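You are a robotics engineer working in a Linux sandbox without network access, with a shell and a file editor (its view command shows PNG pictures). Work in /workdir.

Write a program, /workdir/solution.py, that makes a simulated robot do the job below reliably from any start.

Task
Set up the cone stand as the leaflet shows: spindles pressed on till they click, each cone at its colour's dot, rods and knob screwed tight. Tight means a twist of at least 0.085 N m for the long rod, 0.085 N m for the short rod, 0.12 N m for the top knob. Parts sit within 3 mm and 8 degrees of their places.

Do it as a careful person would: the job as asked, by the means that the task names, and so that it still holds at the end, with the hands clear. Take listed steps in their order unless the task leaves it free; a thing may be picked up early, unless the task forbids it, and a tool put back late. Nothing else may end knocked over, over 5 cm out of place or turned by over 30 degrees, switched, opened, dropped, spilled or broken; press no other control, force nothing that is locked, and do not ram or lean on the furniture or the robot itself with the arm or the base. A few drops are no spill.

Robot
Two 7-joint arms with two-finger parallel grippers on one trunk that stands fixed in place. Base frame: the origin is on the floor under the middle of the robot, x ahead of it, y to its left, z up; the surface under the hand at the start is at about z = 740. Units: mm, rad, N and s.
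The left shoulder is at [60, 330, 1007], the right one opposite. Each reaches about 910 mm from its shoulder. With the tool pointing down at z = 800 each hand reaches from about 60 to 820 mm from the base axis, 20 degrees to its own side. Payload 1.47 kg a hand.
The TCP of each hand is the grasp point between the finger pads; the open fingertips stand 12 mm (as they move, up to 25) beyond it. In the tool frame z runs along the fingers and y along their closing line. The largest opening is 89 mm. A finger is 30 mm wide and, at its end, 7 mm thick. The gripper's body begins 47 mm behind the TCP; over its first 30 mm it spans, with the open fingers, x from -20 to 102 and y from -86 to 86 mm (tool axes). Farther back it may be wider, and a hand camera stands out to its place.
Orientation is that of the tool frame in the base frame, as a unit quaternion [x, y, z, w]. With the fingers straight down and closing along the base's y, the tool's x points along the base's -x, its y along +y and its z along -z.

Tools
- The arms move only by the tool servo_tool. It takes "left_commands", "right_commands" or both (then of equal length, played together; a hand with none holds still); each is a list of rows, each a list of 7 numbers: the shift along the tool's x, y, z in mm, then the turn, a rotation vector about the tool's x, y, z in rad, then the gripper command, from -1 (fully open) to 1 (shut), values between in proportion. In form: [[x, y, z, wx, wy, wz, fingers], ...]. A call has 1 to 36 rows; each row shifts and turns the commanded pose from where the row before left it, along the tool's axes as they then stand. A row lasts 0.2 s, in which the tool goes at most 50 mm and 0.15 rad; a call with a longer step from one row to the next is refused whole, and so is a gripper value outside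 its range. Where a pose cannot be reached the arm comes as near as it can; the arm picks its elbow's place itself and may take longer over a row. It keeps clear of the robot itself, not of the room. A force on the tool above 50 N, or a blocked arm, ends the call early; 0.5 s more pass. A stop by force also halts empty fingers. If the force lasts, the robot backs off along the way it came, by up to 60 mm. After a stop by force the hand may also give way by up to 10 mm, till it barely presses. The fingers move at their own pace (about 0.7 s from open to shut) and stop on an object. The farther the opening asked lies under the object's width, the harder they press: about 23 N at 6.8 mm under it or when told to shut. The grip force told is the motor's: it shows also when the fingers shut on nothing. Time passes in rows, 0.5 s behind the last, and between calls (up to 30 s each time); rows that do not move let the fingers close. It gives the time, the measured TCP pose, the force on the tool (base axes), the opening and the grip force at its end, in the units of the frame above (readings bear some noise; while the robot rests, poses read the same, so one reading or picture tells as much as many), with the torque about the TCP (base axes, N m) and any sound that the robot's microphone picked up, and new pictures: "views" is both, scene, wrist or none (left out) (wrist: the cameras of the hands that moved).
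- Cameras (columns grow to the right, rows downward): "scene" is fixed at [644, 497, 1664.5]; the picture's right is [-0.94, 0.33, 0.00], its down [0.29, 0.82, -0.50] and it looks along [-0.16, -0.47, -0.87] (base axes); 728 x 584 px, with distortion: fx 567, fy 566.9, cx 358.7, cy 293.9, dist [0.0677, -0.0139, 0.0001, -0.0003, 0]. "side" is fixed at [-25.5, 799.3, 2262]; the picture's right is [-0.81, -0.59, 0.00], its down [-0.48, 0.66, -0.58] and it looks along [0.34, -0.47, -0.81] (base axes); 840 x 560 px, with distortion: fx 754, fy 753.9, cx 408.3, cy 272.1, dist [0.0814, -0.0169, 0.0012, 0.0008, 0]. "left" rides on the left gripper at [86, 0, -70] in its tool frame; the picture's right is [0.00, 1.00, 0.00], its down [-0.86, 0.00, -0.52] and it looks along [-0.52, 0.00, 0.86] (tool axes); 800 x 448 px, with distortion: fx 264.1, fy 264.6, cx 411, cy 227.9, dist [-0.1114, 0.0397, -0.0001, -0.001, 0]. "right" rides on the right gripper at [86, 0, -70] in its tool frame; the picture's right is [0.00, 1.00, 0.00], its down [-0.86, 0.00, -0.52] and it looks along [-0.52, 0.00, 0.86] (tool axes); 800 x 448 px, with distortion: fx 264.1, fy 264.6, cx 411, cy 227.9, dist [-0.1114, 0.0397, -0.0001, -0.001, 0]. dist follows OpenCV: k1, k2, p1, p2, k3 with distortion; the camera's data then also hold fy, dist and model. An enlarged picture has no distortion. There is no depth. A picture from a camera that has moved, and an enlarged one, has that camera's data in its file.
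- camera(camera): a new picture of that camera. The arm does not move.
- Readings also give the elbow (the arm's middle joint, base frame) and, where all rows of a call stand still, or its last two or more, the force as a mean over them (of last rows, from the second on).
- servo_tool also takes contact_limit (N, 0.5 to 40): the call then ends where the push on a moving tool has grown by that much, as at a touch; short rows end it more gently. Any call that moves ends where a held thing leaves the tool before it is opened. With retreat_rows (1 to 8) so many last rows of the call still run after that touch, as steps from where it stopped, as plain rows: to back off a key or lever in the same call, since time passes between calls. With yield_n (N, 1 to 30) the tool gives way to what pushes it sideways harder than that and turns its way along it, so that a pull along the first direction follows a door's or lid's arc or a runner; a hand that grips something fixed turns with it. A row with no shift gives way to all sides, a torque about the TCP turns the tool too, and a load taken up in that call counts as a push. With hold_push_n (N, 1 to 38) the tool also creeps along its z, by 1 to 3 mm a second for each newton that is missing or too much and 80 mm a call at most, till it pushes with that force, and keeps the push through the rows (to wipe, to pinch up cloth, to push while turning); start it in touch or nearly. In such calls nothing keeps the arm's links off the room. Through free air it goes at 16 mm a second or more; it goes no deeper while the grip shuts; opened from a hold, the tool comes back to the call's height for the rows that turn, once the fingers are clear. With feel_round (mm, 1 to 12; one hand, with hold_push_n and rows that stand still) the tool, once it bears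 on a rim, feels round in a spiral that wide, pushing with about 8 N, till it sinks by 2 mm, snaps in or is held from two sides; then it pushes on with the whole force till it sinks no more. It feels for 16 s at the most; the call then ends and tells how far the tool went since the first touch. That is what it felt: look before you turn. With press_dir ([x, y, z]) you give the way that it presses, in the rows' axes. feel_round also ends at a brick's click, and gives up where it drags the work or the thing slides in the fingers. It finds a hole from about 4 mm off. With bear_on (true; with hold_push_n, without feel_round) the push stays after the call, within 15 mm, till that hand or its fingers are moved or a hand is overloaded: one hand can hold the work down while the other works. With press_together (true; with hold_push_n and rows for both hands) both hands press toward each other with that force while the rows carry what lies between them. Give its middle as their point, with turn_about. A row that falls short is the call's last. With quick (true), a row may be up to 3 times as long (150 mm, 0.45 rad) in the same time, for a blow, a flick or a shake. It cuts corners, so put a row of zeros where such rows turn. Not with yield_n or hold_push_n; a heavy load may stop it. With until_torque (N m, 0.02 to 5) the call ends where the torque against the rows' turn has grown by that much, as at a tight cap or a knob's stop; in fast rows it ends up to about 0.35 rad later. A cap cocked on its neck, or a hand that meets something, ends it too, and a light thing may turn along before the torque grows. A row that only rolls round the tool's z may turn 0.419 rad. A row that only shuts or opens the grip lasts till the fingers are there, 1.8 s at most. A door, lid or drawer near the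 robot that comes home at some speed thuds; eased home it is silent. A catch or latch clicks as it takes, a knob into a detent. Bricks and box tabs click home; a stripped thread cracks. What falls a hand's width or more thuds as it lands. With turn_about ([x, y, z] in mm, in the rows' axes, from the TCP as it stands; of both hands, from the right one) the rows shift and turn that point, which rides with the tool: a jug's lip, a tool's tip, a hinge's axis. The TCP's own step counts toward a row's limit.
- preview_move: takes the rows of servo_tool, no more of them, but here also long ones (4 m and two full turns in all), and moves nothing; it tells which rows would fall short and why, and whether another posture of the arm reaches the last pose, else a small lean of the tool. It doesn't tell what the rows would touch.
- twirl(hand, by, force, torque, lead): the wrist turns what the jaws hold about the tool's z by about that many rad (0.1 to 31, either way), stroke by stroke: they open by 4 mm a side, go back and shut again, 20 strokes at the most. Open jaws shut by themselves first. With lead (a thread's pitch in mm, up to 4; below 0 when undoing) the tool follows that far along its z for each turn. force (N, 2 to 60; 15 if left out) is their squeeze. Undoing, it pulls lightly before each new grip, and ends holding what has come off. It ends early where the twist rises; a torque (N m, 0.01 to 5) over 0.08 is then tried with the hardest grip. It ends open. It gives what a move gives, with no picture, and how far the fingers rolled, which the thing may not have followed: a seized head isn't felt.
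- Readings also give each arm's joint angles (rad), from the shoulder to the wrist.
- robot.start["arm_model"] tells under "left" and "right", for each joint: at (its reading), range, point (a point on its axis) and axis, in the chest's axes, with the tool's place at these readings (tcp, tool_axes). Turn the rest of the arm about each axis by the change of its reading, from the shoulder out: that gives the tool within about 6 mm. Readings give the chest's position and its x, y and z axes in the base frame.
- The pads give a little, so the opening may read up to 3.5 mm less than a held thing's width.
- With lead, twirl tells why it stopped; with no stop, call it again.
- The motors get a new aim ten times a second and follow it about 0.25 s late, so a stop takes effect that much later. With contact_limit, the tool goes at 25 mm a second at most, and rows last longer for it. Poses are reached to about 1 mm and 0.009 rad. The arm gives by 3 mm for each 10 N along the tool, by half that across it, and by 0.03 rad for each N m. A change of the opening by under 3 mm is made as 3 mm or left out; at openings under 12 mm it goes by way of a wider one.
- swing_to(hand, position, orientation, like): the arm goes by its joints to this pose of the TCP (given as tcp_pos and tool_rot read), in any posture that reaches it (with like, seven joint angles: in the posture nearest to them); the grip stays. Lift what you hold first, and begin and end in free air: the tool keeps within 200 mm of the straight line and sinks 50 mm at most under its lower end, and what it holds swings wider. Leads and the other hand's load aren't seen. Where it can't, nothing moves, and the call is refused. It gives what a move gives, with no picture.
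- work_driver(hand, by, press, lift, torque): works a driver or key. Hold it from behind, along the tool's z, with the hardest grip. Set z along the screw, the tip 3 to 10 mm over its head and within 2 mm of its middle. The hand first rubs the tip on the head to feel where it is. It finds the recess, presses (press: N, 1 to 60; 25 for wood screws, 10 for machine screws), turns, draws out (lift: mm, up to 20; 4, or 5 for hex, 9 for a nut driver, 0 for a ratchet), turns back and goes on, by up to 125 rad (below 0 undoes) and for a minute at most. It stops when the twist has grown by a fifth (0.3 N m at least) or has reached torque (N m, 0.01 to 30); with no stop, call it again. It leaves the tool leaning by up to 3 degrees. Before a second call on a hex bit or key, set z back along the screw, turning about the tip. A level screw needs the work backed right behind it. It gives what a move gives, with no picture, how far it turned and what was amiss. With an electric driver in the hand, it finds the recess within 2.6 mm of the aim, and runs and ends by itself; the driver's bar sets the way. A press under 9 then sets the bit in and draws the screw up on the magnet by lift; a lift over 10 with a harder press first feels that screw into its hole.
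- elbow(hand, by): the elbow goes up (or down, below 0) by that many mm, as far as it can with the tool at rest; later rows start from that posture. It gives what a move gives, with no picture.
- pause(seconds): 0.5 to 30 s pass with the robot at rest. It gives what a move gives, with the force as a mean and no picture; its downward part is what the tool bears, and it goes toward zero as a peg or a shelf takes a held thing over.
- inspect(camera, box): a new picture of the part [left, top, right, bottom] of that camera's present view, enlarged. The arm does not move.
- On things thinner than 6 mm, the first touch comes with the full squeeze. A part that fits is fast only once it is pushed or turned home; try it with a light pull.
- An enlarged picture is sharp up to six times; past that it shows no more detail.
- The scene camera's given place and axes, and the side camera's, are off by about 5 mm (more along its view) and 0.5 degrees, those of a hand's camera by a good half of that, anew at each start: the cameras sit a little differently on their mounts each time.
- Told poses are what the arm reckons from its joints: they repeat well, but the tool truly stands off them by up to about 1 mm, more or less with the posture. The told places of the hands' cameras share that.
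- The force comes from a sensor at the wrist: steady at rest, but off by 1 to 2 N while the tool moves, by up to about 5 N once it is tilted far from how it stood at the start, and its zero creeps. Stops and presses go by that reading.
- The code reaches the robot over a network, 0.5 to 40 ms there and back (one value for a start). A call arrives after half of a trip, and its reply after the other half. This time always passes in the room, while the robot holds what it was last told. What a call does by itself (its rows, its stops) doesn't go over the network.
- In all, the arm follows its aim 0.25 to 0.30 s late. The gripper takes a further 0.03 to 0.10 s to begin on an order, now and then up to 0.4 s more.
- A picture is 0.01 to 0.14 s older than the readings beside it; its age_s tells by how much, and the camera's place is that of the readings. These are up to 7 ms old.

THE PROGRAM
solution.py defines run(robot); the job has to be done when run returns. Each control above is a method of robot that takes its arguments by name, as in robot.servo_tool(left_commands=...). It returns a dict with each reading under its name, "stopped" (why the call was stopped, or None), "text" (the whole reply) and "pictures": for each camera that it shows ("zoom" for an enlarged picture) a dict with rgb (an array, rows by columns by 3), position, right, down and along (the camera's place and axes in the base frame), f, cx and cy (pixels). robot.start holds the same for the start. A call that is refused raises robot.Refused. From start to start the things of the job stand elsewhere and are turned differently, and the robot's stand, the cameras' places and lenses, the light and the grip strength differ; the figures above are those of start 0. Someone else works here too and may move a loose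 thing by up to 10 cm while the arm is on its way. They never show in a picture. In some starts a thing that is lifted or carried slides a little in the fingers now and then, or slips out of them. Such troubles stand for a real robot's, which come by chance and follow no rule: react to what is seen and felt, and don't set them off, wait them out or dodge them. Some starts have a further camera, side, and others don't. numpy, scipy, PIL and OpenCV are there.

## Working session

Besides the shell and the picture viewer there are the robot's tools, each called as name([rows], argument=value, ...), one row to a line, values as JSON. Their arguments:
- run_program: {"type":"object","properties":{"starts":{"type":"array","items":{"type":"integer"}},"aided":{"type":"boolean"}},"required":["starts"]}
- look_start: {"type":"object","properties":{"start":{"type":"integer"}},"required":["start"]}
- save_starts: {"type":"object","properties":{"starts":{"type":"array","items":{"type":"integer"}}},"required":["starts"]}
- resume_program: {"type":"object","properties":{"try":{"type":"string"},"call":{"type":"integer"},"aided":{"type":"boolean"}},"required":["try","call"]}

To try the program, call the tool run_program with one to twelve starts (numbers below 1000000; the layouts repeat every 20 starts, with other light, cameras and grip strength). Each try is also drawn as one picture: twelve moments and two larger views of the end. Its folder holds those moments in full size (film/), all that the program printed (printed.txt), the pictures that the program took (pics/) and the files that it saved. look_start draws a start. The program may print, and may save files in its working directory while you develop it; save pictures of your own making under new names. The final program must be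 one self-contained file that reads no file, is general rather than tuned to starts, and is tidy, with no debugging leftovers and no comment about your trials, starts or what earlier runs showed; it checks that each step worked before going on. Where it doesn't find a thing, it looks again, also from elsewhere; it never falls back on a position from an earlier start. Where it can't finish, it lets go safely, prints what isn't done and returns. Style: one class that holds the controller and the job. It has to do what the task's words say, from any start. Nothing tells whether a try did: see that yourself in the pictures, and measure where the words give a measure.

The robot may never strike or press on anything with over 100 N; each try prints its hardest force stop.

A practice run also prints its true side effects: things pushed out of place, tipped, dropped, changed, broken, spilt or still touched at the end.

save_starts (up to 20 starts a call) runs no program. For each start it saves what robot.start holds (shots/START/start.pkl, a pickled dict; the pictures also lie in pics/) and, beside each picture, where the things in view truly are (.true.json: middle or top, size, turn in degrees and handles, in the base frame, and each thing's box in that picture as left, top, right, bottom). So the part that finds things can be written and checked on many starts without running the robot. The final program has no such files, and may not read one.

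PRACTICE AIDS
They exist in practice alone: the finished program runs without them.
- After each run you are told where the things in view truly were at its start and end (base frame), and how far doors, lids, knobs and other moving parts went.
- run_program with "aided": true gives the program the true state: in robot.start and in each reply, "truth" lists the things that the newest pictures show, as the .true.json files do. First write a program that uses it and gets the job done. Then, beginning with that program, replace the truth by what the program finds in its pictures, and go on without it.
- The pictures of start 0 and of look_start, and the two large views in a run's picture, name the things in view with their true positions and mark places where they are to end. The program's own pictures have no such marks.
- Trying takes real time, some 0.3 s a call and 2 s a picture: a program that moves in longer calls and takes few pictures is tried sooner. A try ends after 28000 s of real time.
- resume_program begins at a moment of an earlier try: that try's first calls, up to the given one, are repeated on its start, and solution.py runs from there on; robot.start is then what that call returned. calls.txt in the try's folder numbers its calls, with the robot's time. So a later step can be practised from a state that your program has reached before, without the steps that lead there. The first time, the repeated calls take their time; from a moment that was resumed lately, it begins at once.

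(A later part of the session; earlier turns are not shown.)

```bash
cd /workdir && cat src/b_arm.py
```

```text
# ---------------------------------------------------------------- the arms

SIDES = {"left": 1, "right": -1}
OTHER = {"left": "right", "right": "left"}
FULL_OPENING = 88.7
FINGER_HALF = 15.0
# A finger from its tip back: half its width, its inner and outer face, and the section's start and end.
FINGER_SECTIONS = ((15, 0, 7, 0, 16), (15, 0, 13, 16, 36), (13, 3, 22, 36, 48), (13, 0, 36, 48, 72))
CRAMPED = 20  # the cost of a pose that all but touches something
CAMERA_PLACE = np.array([86.5, 0, -69.7])
CAMERA_AXES = np.array([[0, 1, 0], [-0.8549, 0, -0.5188], [-0.5188, 0, 0.8549]])
SIGHT = np.array([-np.sin(16 * DEG), 0, np.cos(16 * DEG)])
UPPER_ARM, FOREARM, WRIST_LENGTH, WRIST_OFFSET = 297.7, 351.1, 247.0, 76.0
UPPER_ARM_CRANK, FOREARM_CRANK = 10.2 * DEG, 12.7 * DEG


def shoulder(hand):
    return np.array([60.0, 330.0 * SIDES[hand], 1007.0])


def tool_down(yaw, lean=0.0):
    """Fingers down, the camera looking toward `yaw`; a lean swings the fingers that way too."""
    return turn(UP * yaw) @ turn([0, -lean, 0]) @ np.diag([-1.0, 1, -1])


def tip_length(opening):
    """How far the fingertips stand beyond the TCP."""
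    return np.sqrt(55.0 ** 2 - (opening / 2 - 8.15) ** 2) - 29.7


def neutral_frame(hand, position, z):
    """The tool's axes with the last joint about in the middle of its range."""
    out = unit((position - 150 * z - shoulder(hand)) * [1, 1, 0]) + 0.4 * UP
    x = unit(out - (out @ z) * z)
    return np.c_[x, np.cross(z, x), z]


def roll_of(hand, position, axes):
    """About how far the last joint is from its middle; the arm's own side has more room."""
    x = neutral_frame(hand, position, axes[:, 2]).T @ axes[:, 0]
    bias = SIDES[hand] * 15 * DEG
    return wrapped(bearing(x) - bias) + bias


def spare_reach(hand, position, axes):
    z = axes[:, 2]
    span = position - WRIST_LENGTH * z - shoulder(hand)
    return UPPER_ARM + FOREARM - np.hypot(span @ z, norm(span - (span @ z) * z) - WRIST_OFFSET)


def posture(hand, position, axes):
    """The joint angles that reach a pose with the elbow up."""
    side, z = SIDES[hand], axes[:, 2]
    frame = neutral_frame(hand, position, z)
    crank = frame[:, 0]
    for _ in range(3):
        wrist = position - WRIST_LENGTH * z - WRIST_OFFSET * crank - shoulder(hand)
        span, out = norm(wrist), unit(wrist * [1, 1, 0])
        at_shoulder, at_wrist = (np.arccos(min(1, max(-1, (a ** 2 + span ** 2 - b ** 2) / (2 * a * span))))
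                                 for a, b in ((UPPER_ARM, FOREARM), (FOREARM, UPPER_ARM)))
        upper, lower = np.arcsin(wrist[2] / span) + np.array([at_shoulder + UPPER_ARM_CRANK, -at_wrist - FOREARM_CRANK])
        forearm = np.cos(lower) * out + np.sin(lower) * UP
        crank = unit(forearm - (forearm @ z) * z)
    twist = np.arctan2(z[1] * out[0] - z[0] * out[1], z @ (np.sin(lower) * out - np.cos(lower) * UP))
    roll = roll_of(hand, position, axes) - np.arctan2(crank @ frame[:, 1], crank @ frame[:, 0])
    return np.array([-side * bearing(out), np.pi / 2 - upper, 0, upper - lower,
                     -side * twist, np.arccos(forearm @ z), -side * roll])


def wrist_locks(joints):
    """Whether a posture is at or past the straight wrist, where the arm has to flip."""
    return joints[5] < 0.22 or abs(joints[4]) > 2.2


def gripper_boxes(opening):
    """The gripper as boxes (low corner, high corner) in the tool frame."""
    tip, half = tip_length(opening), opening / 2
    boxes = [((-20, -38, -80), (20, 38, -47)), ((-38, -42, -250), (38, 42, -80)), ((-62, -26, -135), (-30, 26, -80))]
    for width, inner, outer, low, high in FINGER_SECTIONS:
        boxes += [((-width, half + inner, tip - high), (width, half + outer, tip - low)),
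                  ((-width, -half - outer, tip - high), (width, -half - inner, tip - low))]
    return np.array(boxes + [((30, -8, -135), (72, 8, -78)), ((70, -16, -100), (106, 16, -53))], float)


def box_corners(boxes):
    picks = np.array(np.meshgrid([0, 1], [0, 1], [0, 1])).reshape(3, -1).T
    return boxes[:, picks, np.arange(3)]


def hand_surface(position, axes, opening):
    """Points all over a gripper."""
    shares = np.array(list(product(np.linspace(0, 1, 4), np.linspace(0, 1, 4), np.linspace(0, 1, 7))))
    points = [low + shares * (high - low) for low, high in gripper_boxes(opening)]
    return position + np.vstack(points) @ axes.T


def clearance(position, axes, opening, hold, cloud):
    """How near (up to 30 mm) the gripper, and any part in it, comes to the points of a cloud."""
    boxes = gripper_boxes(opening)
    if hold is None:
        cloud = cloud[cloud[:, 2] > position[2] + (box_corners(boxes) @ axes[2]).min() - 1]
    local = (cloud - position) @ axes
    local = local[(abs(local - [20, 0, -45]) < [150, 125, 240]).all(axis=1)]
    gaps = np.maximum(np.maximum(boxes[:, 0] - local[:, None], local[:, None] - boxes[:, 1]), 0)
    room = np.sqrt((gaps ** 2).sum(axis=2).min(initial=900))
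    if hold is not None:
        room = min(room, distance_to(hold, local).min(initial=30))
        if hold.kind == "ring":
            height = (local - hold.foot) @ hold.axis
            outward = norm(local - point_on(hold, height), axis=1) - RING_RADIUS - RING_WIRE
            room = min(room, np.hypot(np.maximum(outward, 0), height).min(initial=30))
    return float(room)


def strain(hand, position, axes):
    """How awkward a pose is for an arm; infinite where it won't do."""
    spare, roll = spare_reach(hand, position, axes), abs(roll_of(hand, position, axes))
    inward = apart(position - WRIST_LENGTH * axes[:, 2], shoulder(hand))
    if spare < 4 or roll > 2.65 or inward < 150 or SIDES[hand] * position[1] < -240:
        return np.inf
    joints = posture(hand, position, axes)
    if wrist_locks(joints) or abs(joints[6]) > 2.8:
        return np.inf
    return max(0, 30 - spare) / 10 + 0.15 * roll ** 2 + max(0, 280 - inward) / 40 + 6 * max(0, 0.55 - joints[5])


def squeeze(room):
    """The cost of passing an obstacle that closely."""
    return max(0, 14 - room) / 4 + CRAMPED * (room < 2.5)


def stop_pose(hand, stop):
    """A stop on a route is a position, the fingers' direction and the wrist's roll."""
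    position, z, roll = stop
    return position, neutral_frame(hand, position, z) @ turn(UP * roll)


def stops_along(route, step):
    """Stops at most `step` apart along a route's straight legs; a radian counts as 110 mm."""
    stops = []
    for (a, a_z, a_roll), (b, b_z, b_roll) in zip(route, route[1:]):
        tilt = turn_vector(swing(a_z, b_z))
        count = int(np.ceil(max(norm(b - a), 110 * (abs(b_roll - a_roll) + norm(tilt))) / step - 0.005))
        stops += [(a + w * (b - a), turn(w * tilt) @ a_z, a_roll + w * (b_roll - a_roll))
                  for w in np.arange(1, count + 1) / max(count, 1)]
    return stops


def raised(hand, stop, height):
    """A stop lifted to some height, and drawn in toward the shoulder as far as the arm's reach demands."""
    position = np.r_[stop[0][:2], max(height, stop[0][2])]
    inward = unit((shoulder(hand) - position) * [1, 1, 0])
    for _ in range(40):
        if position[2] == stop[0][2] or spare_reach(hand, *stop_pose(hand, (position, *stop[1:]))) > 6:
            break
        position = position + 8 * inward
    return (position, *stop[1:])


def routes(hand, start, goal, lowest, detours):
    """Ways from stop to stop that cross at some height or above it, the shortest first."""
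    found = [[start, goal]] if apart(goal[0], start[0]) < 60 or min(start[0][2], goal[0][2]) >= lowest else []
    halfway = (unit(start[1] + goal[1]), (start[2] + goal[2]) / 2)
    for height in max(lowest, min(start[0][2], goal[0][2])) + np.array([0, 20, 45, 70, 100, 135, 175, 220, 280]):
        for detour in [[]] + [[raised(hand, (np.r_[spot[:2], 0], *halfway), height)] for spot in detours]:
            found.append([start, raised(hand, start, height), *detour, raised(hand, goal, height), goal])
    return sorted(found, key=lambda route: sum(norm(b[0] - a[0]) for a, b in zip(route, route[1:])))


def vantage(hand, target, eye, yaw):
    """The tool's pose that puts its camera at an eye point, or as near as it can, looking at a target."""
    outward = (eye - shoulder(hand)) * [1, 1, 0]
    eye = eye + unit(outward) * max(0, 400 - norm(outward))
    for _ in range(40):
        axes = swing(tool_down(yaw) @ SIGHT, unit(target - eye)) @ tool_down(yaw)
        position = eye - axes @ CAMERA_PLACE
        if spare_reach(hand, position, axes) > 20:
            break
        eye = eye - 15 * unit(outward)
    return position, axes


# ---------------------------------------------------------------- grasps

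# tips: how far above its foot the fingertips hold a part from its top end; width: the part's width there;
# room: the opening that clears it; cover: how much of its foot end the fingers may hide to pass it to the other hand.
GRIPS = {
    "spindle": Record(tips=32, width=8, room=24, cover=19),
    "pad": Record(tips=1.5, width=50, room=66, cover=0),
    "holder": Record(tips=16, width=29.5, room=46, cover=12),
    "long rod": Record(tips=70, width=18, room=36, cover=55),
    "short rod": Record(tips=38, width=18, room=36, cover=33),
    "cone": Record(tips=60, width=38.5, room=58, cover=42),
    "ring": Record(tips=6, width=22, room=40, cover=0),
    "knob": Record(tips=2.5, width=28, room=46, cover=10),
}
SQUAT = ("pad", "ring", "knob")
SPINS = np.arange(0, 360, 10) * DEG


def grasp(tip, axes, width, room, covered):
    """A grasp, given by where the middle of the fingertips' edge comes to be once they shut.

    `covered` is how far from its foot the fingers hide the part; infinite if the other hand can't take it over.
    """
    return Record(position=tip - axes[:, 2] * tip_length(width), axes=axes, width=width, room=room, covered=covered)


def top_grasp(thing, spin, lean, tips=0.0, narrow=0):
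    """From the part's top end, as it is fitted; the fingers may lean in their own plane for reach."""
    grip = GRIPS[thing.kind]
    axes = frame_about(thing.axis) @ tool_down(spin, lean)
    aside = 7.0 if lean and grip.tips < 8 else 0.0
    height = max(tips, grip.tips, 1.5 + (FINGER_HALF - aside) * abs(np.sin(lean)))
    tip = point_on(thing, height) - axes[:, 0] * aside * np.sign(lean)
    return grasp(tip, axes, grip.width, grip.room - narrow, np.inf)


def foot_grasp(thing, spin, lean, narrow=0):
    """From the foot end of a part that stands upside down."""
    cover = GRIPS[thing.kind].cover
    width = 2 * radius_at(thing.kind, np.linspace(1, cover, 9)).max()
    axes = frame_about(-thing.axis) @ tool_down(spin, lean)
    return grasp(point_on(thing, cover), axes, width, width + 18 - narrow, cover)


def leaves_top_free(kind, cover, pitch):
    """Whether a grasp across a part leaves enough of its top end for the other hand."""
    return kind not in SQUAT and abs(pitch) < 0.3 and cover <= max(GRIPS[kind].cover, GRIPS[kind].tips - 3)


def side_grasp(thing, floor, way, pitch, rock, cover, lift, narrow=0):
    """Across a lying part, hiding it up to `cover` from its foot; None where the fingers can't get below its axis.

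    Steeply pitched fingers take a thin part at its thickest, by the lower corners of their tips.
    """
    along = way * unit(thing.axis * [1, 1, 0])
    axes = np.c_[along, np.cross(along, UP), -UP] @ turn([rock, 0, 0]) @ turn([0, pitch, 0])
    width = 2 * radius_at(thing.kind, np.linspace(max(cover - 2 * FINGER_HALF, 1), cover, 30)).max()
    centre = point_on(thing, cover - FINGER_HALF)
    nearest = point_on(thing, np.clip(cover - FINGER_HALF, 0, SHAPES[thing.kind].length))
    centre[2] = max(min(centre[2], nearest[2]), floor + width / 2)
    by_corner = abs(pitch) > 0.3 and 10 > radius_at(thing.kind, cover - FINGER_HALF) > SHAPES[thing.kind].radius - 0.5
    aside = 10.0 if by_corner else 0.0
    slant = (FINGER_HALF - aside) * abs(np.sin(pitch)) + (width / 2 + 10) * abs(np.sin(rock))
    depth = min(centre[2] - floor - 1.5 - slant, 12) - lift
    if depth <= 2:
        return None
    tip = centre + axes[:, 2] * depth / -axes[2, 2] + axes[:, 0] * aside * np.sign(axes[2, 0])
    return grasp(tip, axes, width, width + 14 - narrow, cover if leaves_top_free(thing.kind, cover, pitch) else np.inf)


def grasp_styles(thing, floor, lean):
    """The ways to take a loose part, each as a cost and a function that gives the grasp from the part's pose."""
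    if thing.axis[2] > STANDING:
        tilts = [(0, lean)] + [(10 + 6 * abs(tilt), tilt) for tilt in np.array([-30, -15, 15, 30]) * DEG]
        return [(cost, partial(top_grasp, spin=spin, lean=tilt)) for (cost, tilt), spin in product(tilts, SPINS)]
    if thing.axis[2] < -STANDING:
        return [(6 * abs(tilt), partial(foot_grasp, spin=spin, lean=tilt))
                for spin, tilt in product(SPINS, (0, -0.26, 0.26))]
    usual, tips, length = GRIPS[thing.kind].cover, GRIPS[thing.kind].tips, SHAPES[thing.kind].length
    covers = {usual - 10, usual - 6, usual, max(usual, tips - 4), length / 2 + FINGER_HALF, length + 10}
    pitches, rocks = (0, -0.25, 0.25, -0.5, 0.5, -0.75, 0.75), (0, -0.14, 0.14, -0.3, 0.3, -0.5, 0.5)

    def cost_of(way, pitch, rock, cover, lift):
        by_its_end = cover < max(length / 2, FINGER_HALF)
        detour = abs(cover - usual) / 6 if leaves_top_free(thing.kind, cover, pitch) else 10 + by_its_end
        stays_lying = thing.kind == "knob" and (way < 0 or np.arcsin(thing.axis[2]) - pitch < 0.4)
        return 6 * abs(pitch) + 10 * abs(rock) + lift / 2 + detour + 5 * stays_lying

    return [(cost_of(way, pitch, rock, cover, lift),
             partial(side_grasp, floor=floor, way=way, pitch=pitch, rock=rock, cover=cover, lift=lift))
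            for way, pitch, rock, cover, lift in product((1, -1), pitches, rocks, covers, (0, 2.5, 4.5, 8))
            if cover > 4]


def approach(thing, grip):
    """The direction from which the fingers come to a part."""
    return thing.axis if thing.axis[2] > STANDING else -grip.axes[:, 2]


def hover_over(thing, grip):
    """The place above a grasp from which the fingertips clear the part and the camera sees it well."""
    way = approach(thing, grip)
    return grip.position + way / way[2] * (surface(thing)[:, 2].max() + 62 - grip.position[2])


def hold_of(thing, position, axes):
    """A part as the fingers hold it: in the tool's frame, and centred between them.

    `up` is its upright when put down; a squat part that lay is tilted then, camera side up, so that it tips over.
    """
    hold = carried(thing, -axes.T @ position, axes.T)
    axis = unit(hold.axis * [1, 0, 1])
    up = axis if axis[2] < -STANDING else axes[2]
    if thing.kind in SQUAT and axis[2] >= -STANDING:
        up = unit(np.array([1.0, 0, -1]))
    return moved(hold, foot=hold.foot * [1, 0, 1], axis=axis, up=up, cover=(), shown=WHOLE)


def upright_pose(hold, foot, spin):
    """The tool's pose that stands a held part with its foot at some place."""
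    axes = turn(UP * spin) @ swing(tool_down(0) @ hold.axis, UP) @ tool_down(0)
    return foot - axes @ hold.foot, axes


def sighting_pose(position, axes, height):
    """Above a pose and a little behind it, so that the camera sees past a held part."""
    return position + UP * (height + 22) - 28 * unit(axes[:, 0] * [1, 1, 0]), axes


# ---------------------------------------------------------------- the steps

# seat: the height of a part's foot over the plate; mate: what it goes onto, and that thing's seat;
# twist (N m): the least that is accepted, and what is aimed at. Rods get more, as the knob's twist passes through them.
FITS = {
    "spindle": Record(seat=0, mate="stud", mate_seat=0, twist=None),
    "pad": Record(seat=0, mate="spindle", mate_seat=0, twist=None),
    "holder": Record(seat=12, mate="spindle", mate_seat=0, twist=None),
    "long rod": Record(seat=0, mate="centre stud", mate_seat=0, twist=(0.13, 0.18)),
    "short rod": Record(seat=95, mate="long rod", mate_seat=0, twist=(0.13, 0.18)),
    "cone": Record(seat=9, mate="holder", mate_seat=12, twist=None),
    "ring": Record(seat=157.8, mate="short rod", mate_seat=95, twist=None),
    "knob": Record(seat=175.8, mate="short rod", mate_seat=95, twist=(0.14, 0.16)),
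}
AT_CORNERS = ("spindle", "pad", "holder", "cone")
SEATED = 6.0  # a part that bears on something within this height of its seat is on it
ON_RIM = 4.5  # a spindle that stays higher than this over its seat hasn't taken its stud in


def entry_of(kind):
    """How far above its seat a part first meets what it goes onto."""
    fit = FITS[kind]
    return (SHAPES["spindle"].length if kind == "cone" else fit.mate_seat + SHAPES[fit.mate].length) - fit.seat


# Where the left camera goes, in x and y from the plate's middle; the right one mirrors this.
# For calibration: the eye and the tool's yaw in degrees. For a survey: the spot looked at, and the eye.
CALIBRATION_EYES = ((-170, 0, 20), (-20, 20, 50), (-30, -140, 90), (70, 0, 180), (-80, 40, 180), (-30, 150, 270))
SURVEY_STATIONS = ((170, 130, 70, 130), (170, 340, 70, 340), (40, 360, 40, 360), (40, 150, 40, 150),
                   (-90, 130, -70, 130), (-90, 340, -70, 340), (-220, 360, -170, 360), (-220, 150, -170, 150))
FURTHER_STATIONS = ((0, 0, -60, 50), (0, 0, 60, 50), (-170, -10, -130, 20), (290, 250, 100, 240), (250, 470, 70, 370))


class Mishap(Exception):
    """A step went wrong in a way that a fresh look may put right."""
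```

```bash
cd /workdir && sed -n 1,380p src/d_job.py
```

```text
    def look_at(self, hand, thing, margin=10):
        return self.look(hand, (surface(thing)[:, None] + margin * CORNERS).reshape(-1, 3), 0)

    def go_to_see(self, hand, target, eye, yaw=np.pi):
        """Takes a hand's camera to an eye point, or higher where something is in the way."""
        self.park(OTHER[hand])
        cloud = self.obstacles(hand)
        poses = [vantage(hand, target, eye + UP * lift, yaw) for lift in range(0, 160, 20)]
        clear = (pose for pose in poses if clearance(*pose, self.opening(hand), self.holds[hand], cloud) > 20)
        self.travel(hand, *next(clear, poses[-1]))

    def wide_view(self, hand):
        """The part of the camera's picture that the fingers leave free."""
        rows, columns = self.lens[hand]["rgb"].shape[:2]
        left = np.clip(self.lens[hand]["cx"] - 0.306 * columns, 0, 0.388 * columns)
        return self.enlarge(hand, [left, 0, left + 0.612 * columns, 0.612 * rows])

    def find_plate(self, hand):
        """Looks for the plate from above where it was, then from further places."""
        plate = self.world.plate
        for dx, dy in ((0, 0), (-90, 130), (-90, -130), (60, 0)):
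            target = plate.foot + [dx, dy, 0]
            self.go_to_see(hand, target, target + [-20, 40 * SIDES[hand], 375])
            view = self.wide_view(hand)
            found = search_plate(view, plate, 260, np.arange(-45, 45, 5) * DEG)
            if found.score > 0.7:
                ray = found.foot - view.eye
                found = moved(found, foot=found.foot + ray / ray[2] * (plate.foot[2] - found.foot[2]))
                self.world.plate = refine([view], found, slack=(3, 3, 0.01), lean=0.001)
                return
        raise Mishap("the plate isn't in sight")

    def calibrate(self, hand):
        """Finds how a hand's camera sits on its mount from views of the plate. Gives those views."""
        side = SIDES[hand]
        for _ in range(3):
            centre, views = self.world.plate.foot, []
            for dx, dy, yaw in CALIBRATION_EYES:
                self.go_to_see(hand, centre, centre + [dx, dy * side, 240], yaw * side * DEG)
                views.append(self.look(hand, centre + 100 * CORNERS, 0))
            fix, plate, misfit = mounting_error(views, self.world.plate)
            if misfit < 0.7:
                views = [self.view_of(hand, view.picture, self.opening(hand), fix) for view in views]
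                whites = [colour_at(view, on_plate(plate, grid(60, 15))) for view in views]
                self.white[hand] = np.median([white for white in whites if white is not None], axis=0)
                self.fix[hand], self.world.plate = fix, plate
                return [moved(view, white=self.white[hand]) for view in views]
            self.find_plate(hand)
        raise Mishap(f"the {hand} camera can't be calibrated")

    def dot_colours(self, views):
        """The colour of the dot at each of the plate's corners."""
        seen = [[colour_name(200 * shade(view, rgb)) for view in views
                 if (rgb := colour_at(view, place + circle(4, 8)[0])) is not None]
                for place in on_plate(self.world.plate, CORNERS * DOT_OFFSET)]
        return max(permutations(COLOURS), key=lambda order: sum(names.count(name) for names, name in zip(seen, order)))

    def survey(self, lost=None, resting=None):
        """Looks over the whole table and notes the trays, the leaflet and every loose part.

        `lost` is a kind of part that may have fallen, and `resting` one part that is known already.
        """
        world, centre, views = self.world, self.world.plate.foot, []
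        for hand, side in SIDES.items():
            for x, y, eye_x, eye_y in SURVEY_STATIONS + (FURTHER_STATIONS if lost else ()):
                self.go_to_see(hand, centre + [x, y * side, -10], centre + [eye_x, eye_y * side, 320])
                views.append(self.wide_view(hand))
        for view, thing in product(views, parts_on(world.plate)):
            if SHAPES[thing.kind].length > 60:
                blot_out(view, surface(thing))
        world.trays, world.walls = find_trays_and_leaflet(views, world.plate)
        easels = [easel_points(wall, centre[2] - PLATE_THICK) for wall in world.walls]
        world.easel = np.vstack([np.zeros((0, 3))] + easels)
        wanted = {kind: sum(step.kind == kind for step in self.to_do()) for kind in SURE}
        world.loose = find_parts(views, world, [resting] if resting else [], wanted, lost)

    def seated(self, step, seat):
        """A step's part as it should sit, with the fitted parts that may hide it."""
        cover = [thing for thing in parts_on(self.world.plate)
                 if thing.kind != "pad" and 20 < apart(thing.foot, seat) < 80]
        return part(step.kind, seat, colour=step.colour, cover=cover)

    def find_on_seat(self, step):
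        """A step's part if it is on its seat or part of the way down onto it, else None."""
        thing, entry, views = self.seated(step, self.seat_of(step)), entry_of(step.kind), []
        hand = "left" if thing.foot[1] > 0 else "right"
        for dy in (-45, 45):
            self.go_to_see(hand, middle(thing), point_on(thing, SHAPES[step.kind].length + 190) + [-50, dy, 0])
            views.append(self.look(hand, stacked(surface(thing), (0, entry)), 25))
        seen = settle(views, best_fit(views, [thing], stacked(grid(4, 1), np.arange(0, entry + 2, 2)), 1.0), 1.5)
        return seen if seen.score > SURE[step.kind] - 0.1 and seen.colour == step.colour else None

    # ------------------------------------------------------------ planning

    def to_do(self):
        return [step for step in self.steps if step.name not in [done.name for done in self.world.plate.parts]]

    def seat_of(self, step):
        return on_plate(self.world.plate, step.foot)

    def turn_to_place(self, step, spoke):
        """The least turn about the upright that lays the ring's spokes as the leaflet shows them; 0 for other parts."""
        return wrapped(self.world.plate.yaw + bearing(step.spoke) - bearing(spoke), THIRD) if spoke.any() else 0.0

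    def plan_seating(self, hand, hold, step):
        """The cost of the best way to hold a part over its seat, and the tool's spin about the upright for that."""
        cloud, seat, entry = self.obstacles(), self.seat_of(step), entry_of(step.kind)
        spins = SPINS
        if hold.spoke.any():
            spins = self.turn_to_place(step, upright_pose(hold, seat, 0)[1] @ hold.spoke) + np.arange(3) * THIRD

        def cost(spin):
            pose = upright_pose(hold, seat, spin)
            sighting = sighting_pose(*pose, entry)
            effort = max(strain(hand, *stop) for stop in (pose, (pose[0] + UP * (entry + 14), pose[1]), sighting))
            if effort == np.inf:
                return effort
            return (effort + squeeze(clearance(*pose, GRIPS[step.kind].room, None, cloud))
                    + squeeze(clearance(*sighting, GRIPS[step.kind].width, hold, cloud) - 4))

        return min((cost(spin), spin) for spin in spins)

    def plan_pick(self, hand, thing, lean):
        """The cost of the best grasp of a loose part, and a function that gives that grasp from the part's pose."""
        world, cloud = self.world, self.obstacles(but=thing)
        cloud = cloud[apart(cloud, thing.foot) < 330]
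        floor = float(floor_at(world, point_on(thing, np.array([0, 10.0]))).min())
        best = (np.inf, None)
        for cost, style in sorted(grasp_styles(thing, floor, lean), key=lambda option: option[0]):
            grip = style(thing) if cost < best[0] else None
            if grip is None or strain(hand, grip.position, grip.axes) == np.inf:
                continue
            position, axes, hover = grip.position, grip.axes, hover_over(thing, grip)
            cost += max(strain(hand, position, axes), strain(hand, hover, axes))
            cost += CRAMPED * (hand_surface(position, axes, grip.width)[:, 2].min() < floor - 0.5)
            cost += sum(8 for other in world.blocked
                        if norm(other.position - position) < 8 and abs(other.axes[:, 1] @ axes[:, 1]) > 0.85)
            if cost >= best[0] or clearance(position, axes, grip.room, None, world.easel) <= 4:
                continue
            for narrow in (0, 8):
                opening = grip.room - narrow
                room = min(clearance(position, axes, gap, None, cloud) for gap in (opening, grip.width))
                if cost + narrow / 4 + squeeze(room) >= best[0]:
                    continue
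                above = min(clearance(hover + UP * height, axes, opening, None, cloud) for height in range(0, 150, 25))
                total = cost + narrow / 4 + squeeze(min(room, above - 2)) + 12 * (room < 0.5)
                if above > 3 and total < best[0]:
                    best = (total, partial(style, narrow=narrow))
        return best

    def plan_fetch(self, step):
        """Which hand takes which part, and how. A part that doesn't stand goes by way of the other hand."""
        things = [thing for thing in self.world.loose if (thing.kind, thing.colour) == (step.kind, step.colour)]
        things = [thing for thing in things if apart(thing.foot, self.seat_of(step)) < 10] or things
        if not things:
            self.world.mistaken.clear()
            raise Mishap(f"no {step.name} is in sight")
        sample_part, plans, picks = part(step.kind, np.zeros(3)), [], {}
        for hand, lean in product(SIDES, np.arange(0, -31, -10) * DEG):
            grip = top_grasp(sample_part, 0, lean)
            hold = hold_of(sample_part, grip.position, grip.axes)
            seating = self.plan_seating(hand, hold, step)[0] if lean == 0 or step.kind in AT_CORNERS else np.inf
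            for number, thing in enumerate(things):
                stands = thing.axis[2] > STANDING
                picker, key = (hand, (hand, number, lean)) if stands else (OTHER[hand], (hand, number))
                if key not in picks:
                    picks[key] = self.plan_pick(picker, thing, lean)
                doubt = 30 * max(0, SURE[step.kind] - thing.score)
                in_the_way = within(moved(self.world.plate, half=PLATE_HALF), middle(thing))
                cost = picks[key][0] + min(seating, 40) - 7 * lean + doubt + (not stands) - 15 * in_the_way
                plans.append(Record(cost=cost, hand=hand, picker=picker, thing=thing, style=picks[key][1], lean=lean,
                                    cramped=picks[key][0] >= CRAMPED))
        return min(plans, key=lambda plan: plan.cost)

    def blocker_of(self, thing):
        """The part that is most in the way of the fingers at another one, and that lifts off; None if there's none."""
        points = surface(thing)
        gaps = [(distance_to(other, points).min(), other) for other in self.world.loose if other is not thing]
        for other in parts_on(self.world.plate):
            if other.kind == "cone":
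                gaps.append((distance_to(other, points).min(), other))
            elif other.kind == "ring":
                gaps.append((apart(points, other.foot).min() - 2 * RING_RADIUS, other))
        return min(gaps + [(45, None)], key=lambda option: option[0])[1]

    def can_seat(self, hand, step):
        """Whether a part is held so that it can be fitted; one for the middle has to be straight and well in."""
        hold = self.holds[hand]
        tilt, jut = angle(hold.axis, -UP), hold.foot[2] - tip_length(hold.width) - GRIPS[step.kind].tips
        held_well = tilt < 35 * DEG if step.kind in AT_CORNERS else tilt < 4 * DEG and jut < 6
        return held_well and self.plan_seating(hand, hold, step)[0] < 40

    def plan_handover(self, giver, lean):
        """The giver's pose that offers its part, top end first, and a function that gives the other hand's grasp."""
        taker, hold = OTHER[giver], self.holds[giver]
        cloud, tips = self.obstacles(), hold.covered + (1.5 if hold.kind in SQUAT else 3)
        options = []
        for height, rise in product((930, 1000, 1070), (45 * DEG, 20 * DEG, 0)):
            axis = np.array([0, SIDES[taker] * np.cos(rise), np.sin(rise)])
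            thing = part(hold.kind, [430, 0, height] - axis * 10, axis)
            styles = [partial(top_grasp, spin=spin, lean=lean, tips=tips) for spin in SPINS[::3]]
            grips = [(style(thing), style) for style in styles]
            takes = [(strain(taker, grip.position, grip.axes), grip, style) for grip, style in grips]
            takes = [(effort + squeeze(clearance(grip.position, grip.axes, grip.room, None, cloud) - 16), grip, style)
                     for effort, grip, style in takes if effort < np.inf]
            for spin in SPINS[::3]:
                axes = frame_about(axis) @ turn(UP * spin) @ frame_about(hold.axis).T
                position = thing.foot - axes @ hold.foot
                effort = strain(giver, position, axes) + 4 * (axes[2, 2] + 1) + 4 * (1 - axis[2]) + (height - 930) / 200
                if effort == np.inf or axes[2, 2] > 0.1 or axes[1, 2] * SIDES[giver] > -0.2:
                    continue
                effort += squeeze(clearance(position, axes, hold.width, hold, cloud) - 16)
                body = hand_surface(position, axes, hold.width + 16)
                options += [(effort + more + 3 * abs(axes[:, 1] @ grip.axes[:, 1])
                             + squeeze(clearance(grip.position, grip.axes, grip.room, None, body)),
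                             (position, axes), style) for more, grip, style in takes]
        if not options:
            raise Mishap(f"the {hold.kind} can't be passed on")
        return min(options, key=lambda option: option[0])[1:]

    # ------------------------------------------------------------ taking and putting down

    def close_on(self, hand, thing, grip, away):
        """Goes in along a direction to a grasp, shuts the fingers and checks that they hold the part."""
        gap = (self.pose(hand)[0] - grip.position) @ away
        self.move_exactly(hand, grip.position + away * gap, grip.axes)
        if not self.feel_along(hand, self.pose(hand)[0] - away * gap, 3, limit=5):
            self.shift(hand, away * gap)
            self.world.blocked.append(grip)
            raise Mishap(f"the fingers met something beside the {thing.kind}")
        position, axes = self.pose(hand)
        self.set_jaws(hand, grip.width - 4.5 if thing.kind == "pad" else 0)
        position = position + away * (away @ (self.pose(hand)[0] - position))
        if not -3.5 < self.opening(hand) - grip.width < 3:
            self.set_jaws(hand, grip.room)
            self.shift(hand, away * gap)
            raise Mishap(f"the fingers missed the {thing.kind}")
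        self.holds[hand] = moved(hold_of(thing, position, axes), width=self.opening(hand), covered=grip.covered)

    def sight_part(self, hand, thing, play, hinge=None):
        """A part's pose from close by; from a second place too where its height isn't sure."""
        views = [self.look_at(hand, thing)]
        if play:
            (position, axes), opening, cloud = self.pose(hand), self.opening(hand), self.obstacles(hand)

            def room(shift):
                way = [clearance(position + share * shift, axes, opening, None, cloud) for share in (0.3, 0.6, 1)]
                return min(12, spare_reach(hand, position + shift, axes), *way)

            shifts = [0, 60, -25], [0, -60, -25], [0, 35, -35], [0, -35, -35], [50, 0, -25], [-40, 0, -25]
            self.shift(hand, max([axes @ shift for shift in shifts] + [50 * UP], key=room))
            views.append(self.look_at(hand, thing))
            self.move(hand, position)
        return settle(views, thing, play, hinge)

    def pick(self, hand, thing, style, lean):
        """Looks closely at a loose part and shuts the fingers on it; the grasp of a tilted part is planned anew."""
        if style is None:
            raise Mishap(f"the {thing.kind} is out of reach")
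        world, grip = self.world, style(thing)
        self.park(OTHER[hand])
        self.set_jaws(hand, grip.room)
        self.travel(hand, hover_over(thing, grip), grip.axes)
        seen = self.sight_part(hand, thing, height_play(world, thing))
        if seen.score < SURE[thing.kind] - 0.1:
            seen = max(seen, self.sight_part(hand, moved(thing, play=6.0), 6.0), key=lambda fit: fit.score)
        if seen.score < SURE[thing.kind] - 0.2 or seen.colour != thing.colour:
            world.mistaken.append(thing)
            raise Mishap(f"the {thing.kind} isn't where it was")
        world.loose = [seen if other is thing else other for other in world.loose]
        if min(abs(seen.axis[2]), abs(thing.axis[2])) < PLUMB:
            cost, style = self.plan_pick(hand, seen, lean)
            if cost == np.inf:
                raise Mishap(f"the {thing.kind} can't be gripped where it lies")
            grip = style(seen)
            self.set_jaws(hand, grip.room)
            self.travel(hand, hover_over(seen, grip), grip.axes)
        self.close_on(hand, seen, style(seen), approach(seen, style(seen)))
        world.loose = [other for other in world.loose if other is not seen]
        if "rod" in seen.kind and seen.axis[2] > STANDING and floor_at(world, seen.foot) < world.plate.foot[2]:
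            world.pegs.append(part("stud", seen.foot))

    def hand_over(self, giver, lean):
        taker = OTHER[giver]
        pose, style = self.plan_handover(giver, lean)
        self.travel(giver, *pose)
        thing = self.in_hand(giver)
        grip = style(thing)
        self.set_jaws(taker, grip.room)
        standoff = SHAPES[thing.kind].length - GRIPS[thing.kind].tips + 35
        self.travel(taker, grip.position + thing.axis * standoff, grip.axes)
        thing, hinge = moved(thing, shown=(thing.covered, np.inf)), self.pose(giver)[1][:, 1]
        seen = self.sight_part(taker, thing, 2.0, hinge)
        if seen.score < 0.5:
            seen = max(seen, self.sight_part(taker, thing, 8.0, hinge), key=lambda fit: fit.score)
        self.close_on(taker, seen, style(seen), seen.axis)
        self.let_go(giver, self.opening(giver) + 16)
        self.shift(giver, -70 * self.pose(giver)[1][:, 2])

    def plan_put_down(self, hand):
        """The tool's pose that sets its part on a free spot between or on the trays."""
        world, hold, cloud = self.world, self.holds[hand], self.obstacles()
        outlines = [on_plate(world.plate, CORNERS * PLATE_HALF)] + [rim_of(tray, 0, 9)[0] for tray in world.trays]
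        known = cv2.convexHull(np.float32(np.vstack(outlines)[:, :2]))
        body = surface(hold) - middle(hold)
        radius = norm(np.cross(body, hold.up), axis=1).max()
        level = moved(hold, foot=middle(hold) + hold.up * (body @ hold.up).min(), axis=hold.up)
        options = []
        for spot in world.plate.foot + grid(360, 20):
            spot[2] = floor_at(world, spot)
            room = apart(cloud[cloud[:, 2] < spot[2] + 120], spot).min() - radius
            if inside(known, spot) > 45 and room > 12:
                off_the_trays = spot[2] < world.plate.foot[2] - PLATE_THICK + 1
                cost = apart(spot, [450, 0, 0]) / 60 - min(room, 45) / 15 + 1.5 * off_the_trays
                poses = [upright_pose(level, spot, spin) for spin in SPINS[::4]]
                options += [(cost + strain(hand, pose[0] + 30 * UP, pose[1]), pose) for pose in poses]
        options = [(cost + squeeze(clearance(*pose, hold.width + 16, None, cloud)), pose)
                   for cost, pose in sorted(options, key=lambda option: option[0])[:60] if cost < np.inf]
        if not options:
            raise Mishap(f"there's no room to put the {hold.kind} down")
        return min(options, key=lambda option: option[0])[1]

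    def put_down(self, hand):
        """Sets the held part down: standing if it's held from its top, else about as it lay."""
        position, axes = self.plan_put_down(hand)
        self.park(OTHER[hand])
        self.travel(hand, position + 30 * UP, axes)
        self.feel_along(hand, position - 22 * UP, 25)
        thing, overrun = self.in_hand(hand), position[2] - self.pose(hand)[0][2]
        self.world.loose.append(moved(thing, foot=thing.foot + UP * overrun, score=1.0, play=0.0))
        self.let_go(hand, thing.width + 16)
        self.shift(hand, UP * 60, step=15)

    def take(self, hand, thing, style, lean):
        """Picks a part up and lifts it off whatever it stands on."""
        self.pick(hand, thing, style, lean)
        on_a_seat = within(moved(self.world.plate, half=PLATE_HALF), thing.foot)
        if not self.lift(hand, max(30, (entry_of(thing.kind) + 12) * on_a_seat)):
            self.withdraw(hand, thing.kind, thing.foot)
            raise Mishap(f"the {thing.kind} is caught on something")

    def set_aside(self, thing):
        """Moves a part to a free spot. If it was fitted, that is to be done again."""
        world = self.world
        if not any(thing is other for other in world.loose):
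            world.plate.parts = tuple(step for step in world.plate.parts if step.name != thing.name)
            world.loose.append(thing)
        _, style, hand = min(((*self.plan_pick(hand, thing, 0), hand) for hand in SIDES), key=lambda option: option[0])
        self.take(hand, thing, style, 0)
        self.put_down(hand)

    def fetch(self, step):
        """Gets a part into a hand that can fit it, by way of the table if need be.

        Gives that hand, or None if earlier steps had to be undone to get at the part.
        """
        cleared = 0
        for _ in range(7):
            plan = self.plan_fetch(step)
            blocker = self.blocker_of(plan.thing) if plan.cramped and cleared < 3 else None
            if blocker:
                self.set_aside(blocker)
                cleared += 1
                continue
            hand = plan.picker
            self.take(hand, plan.thing, plan.style, plan.lean)
            if self.to_do()[0] is not step:
                self.put_down(hand)
                return None
            if hand != plan.hand and self.holds[hand].covered < np.inf:
                self.hand_over(hand, plan.lean)
                hand = plan.hand
            if self.can_seat(hand, step):
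                return hand
            self.put_down(hand)
        raise Mishap(f"no hand can bring the {step.name} to its place")

    # ------------------------------------------------------------ fitting
```

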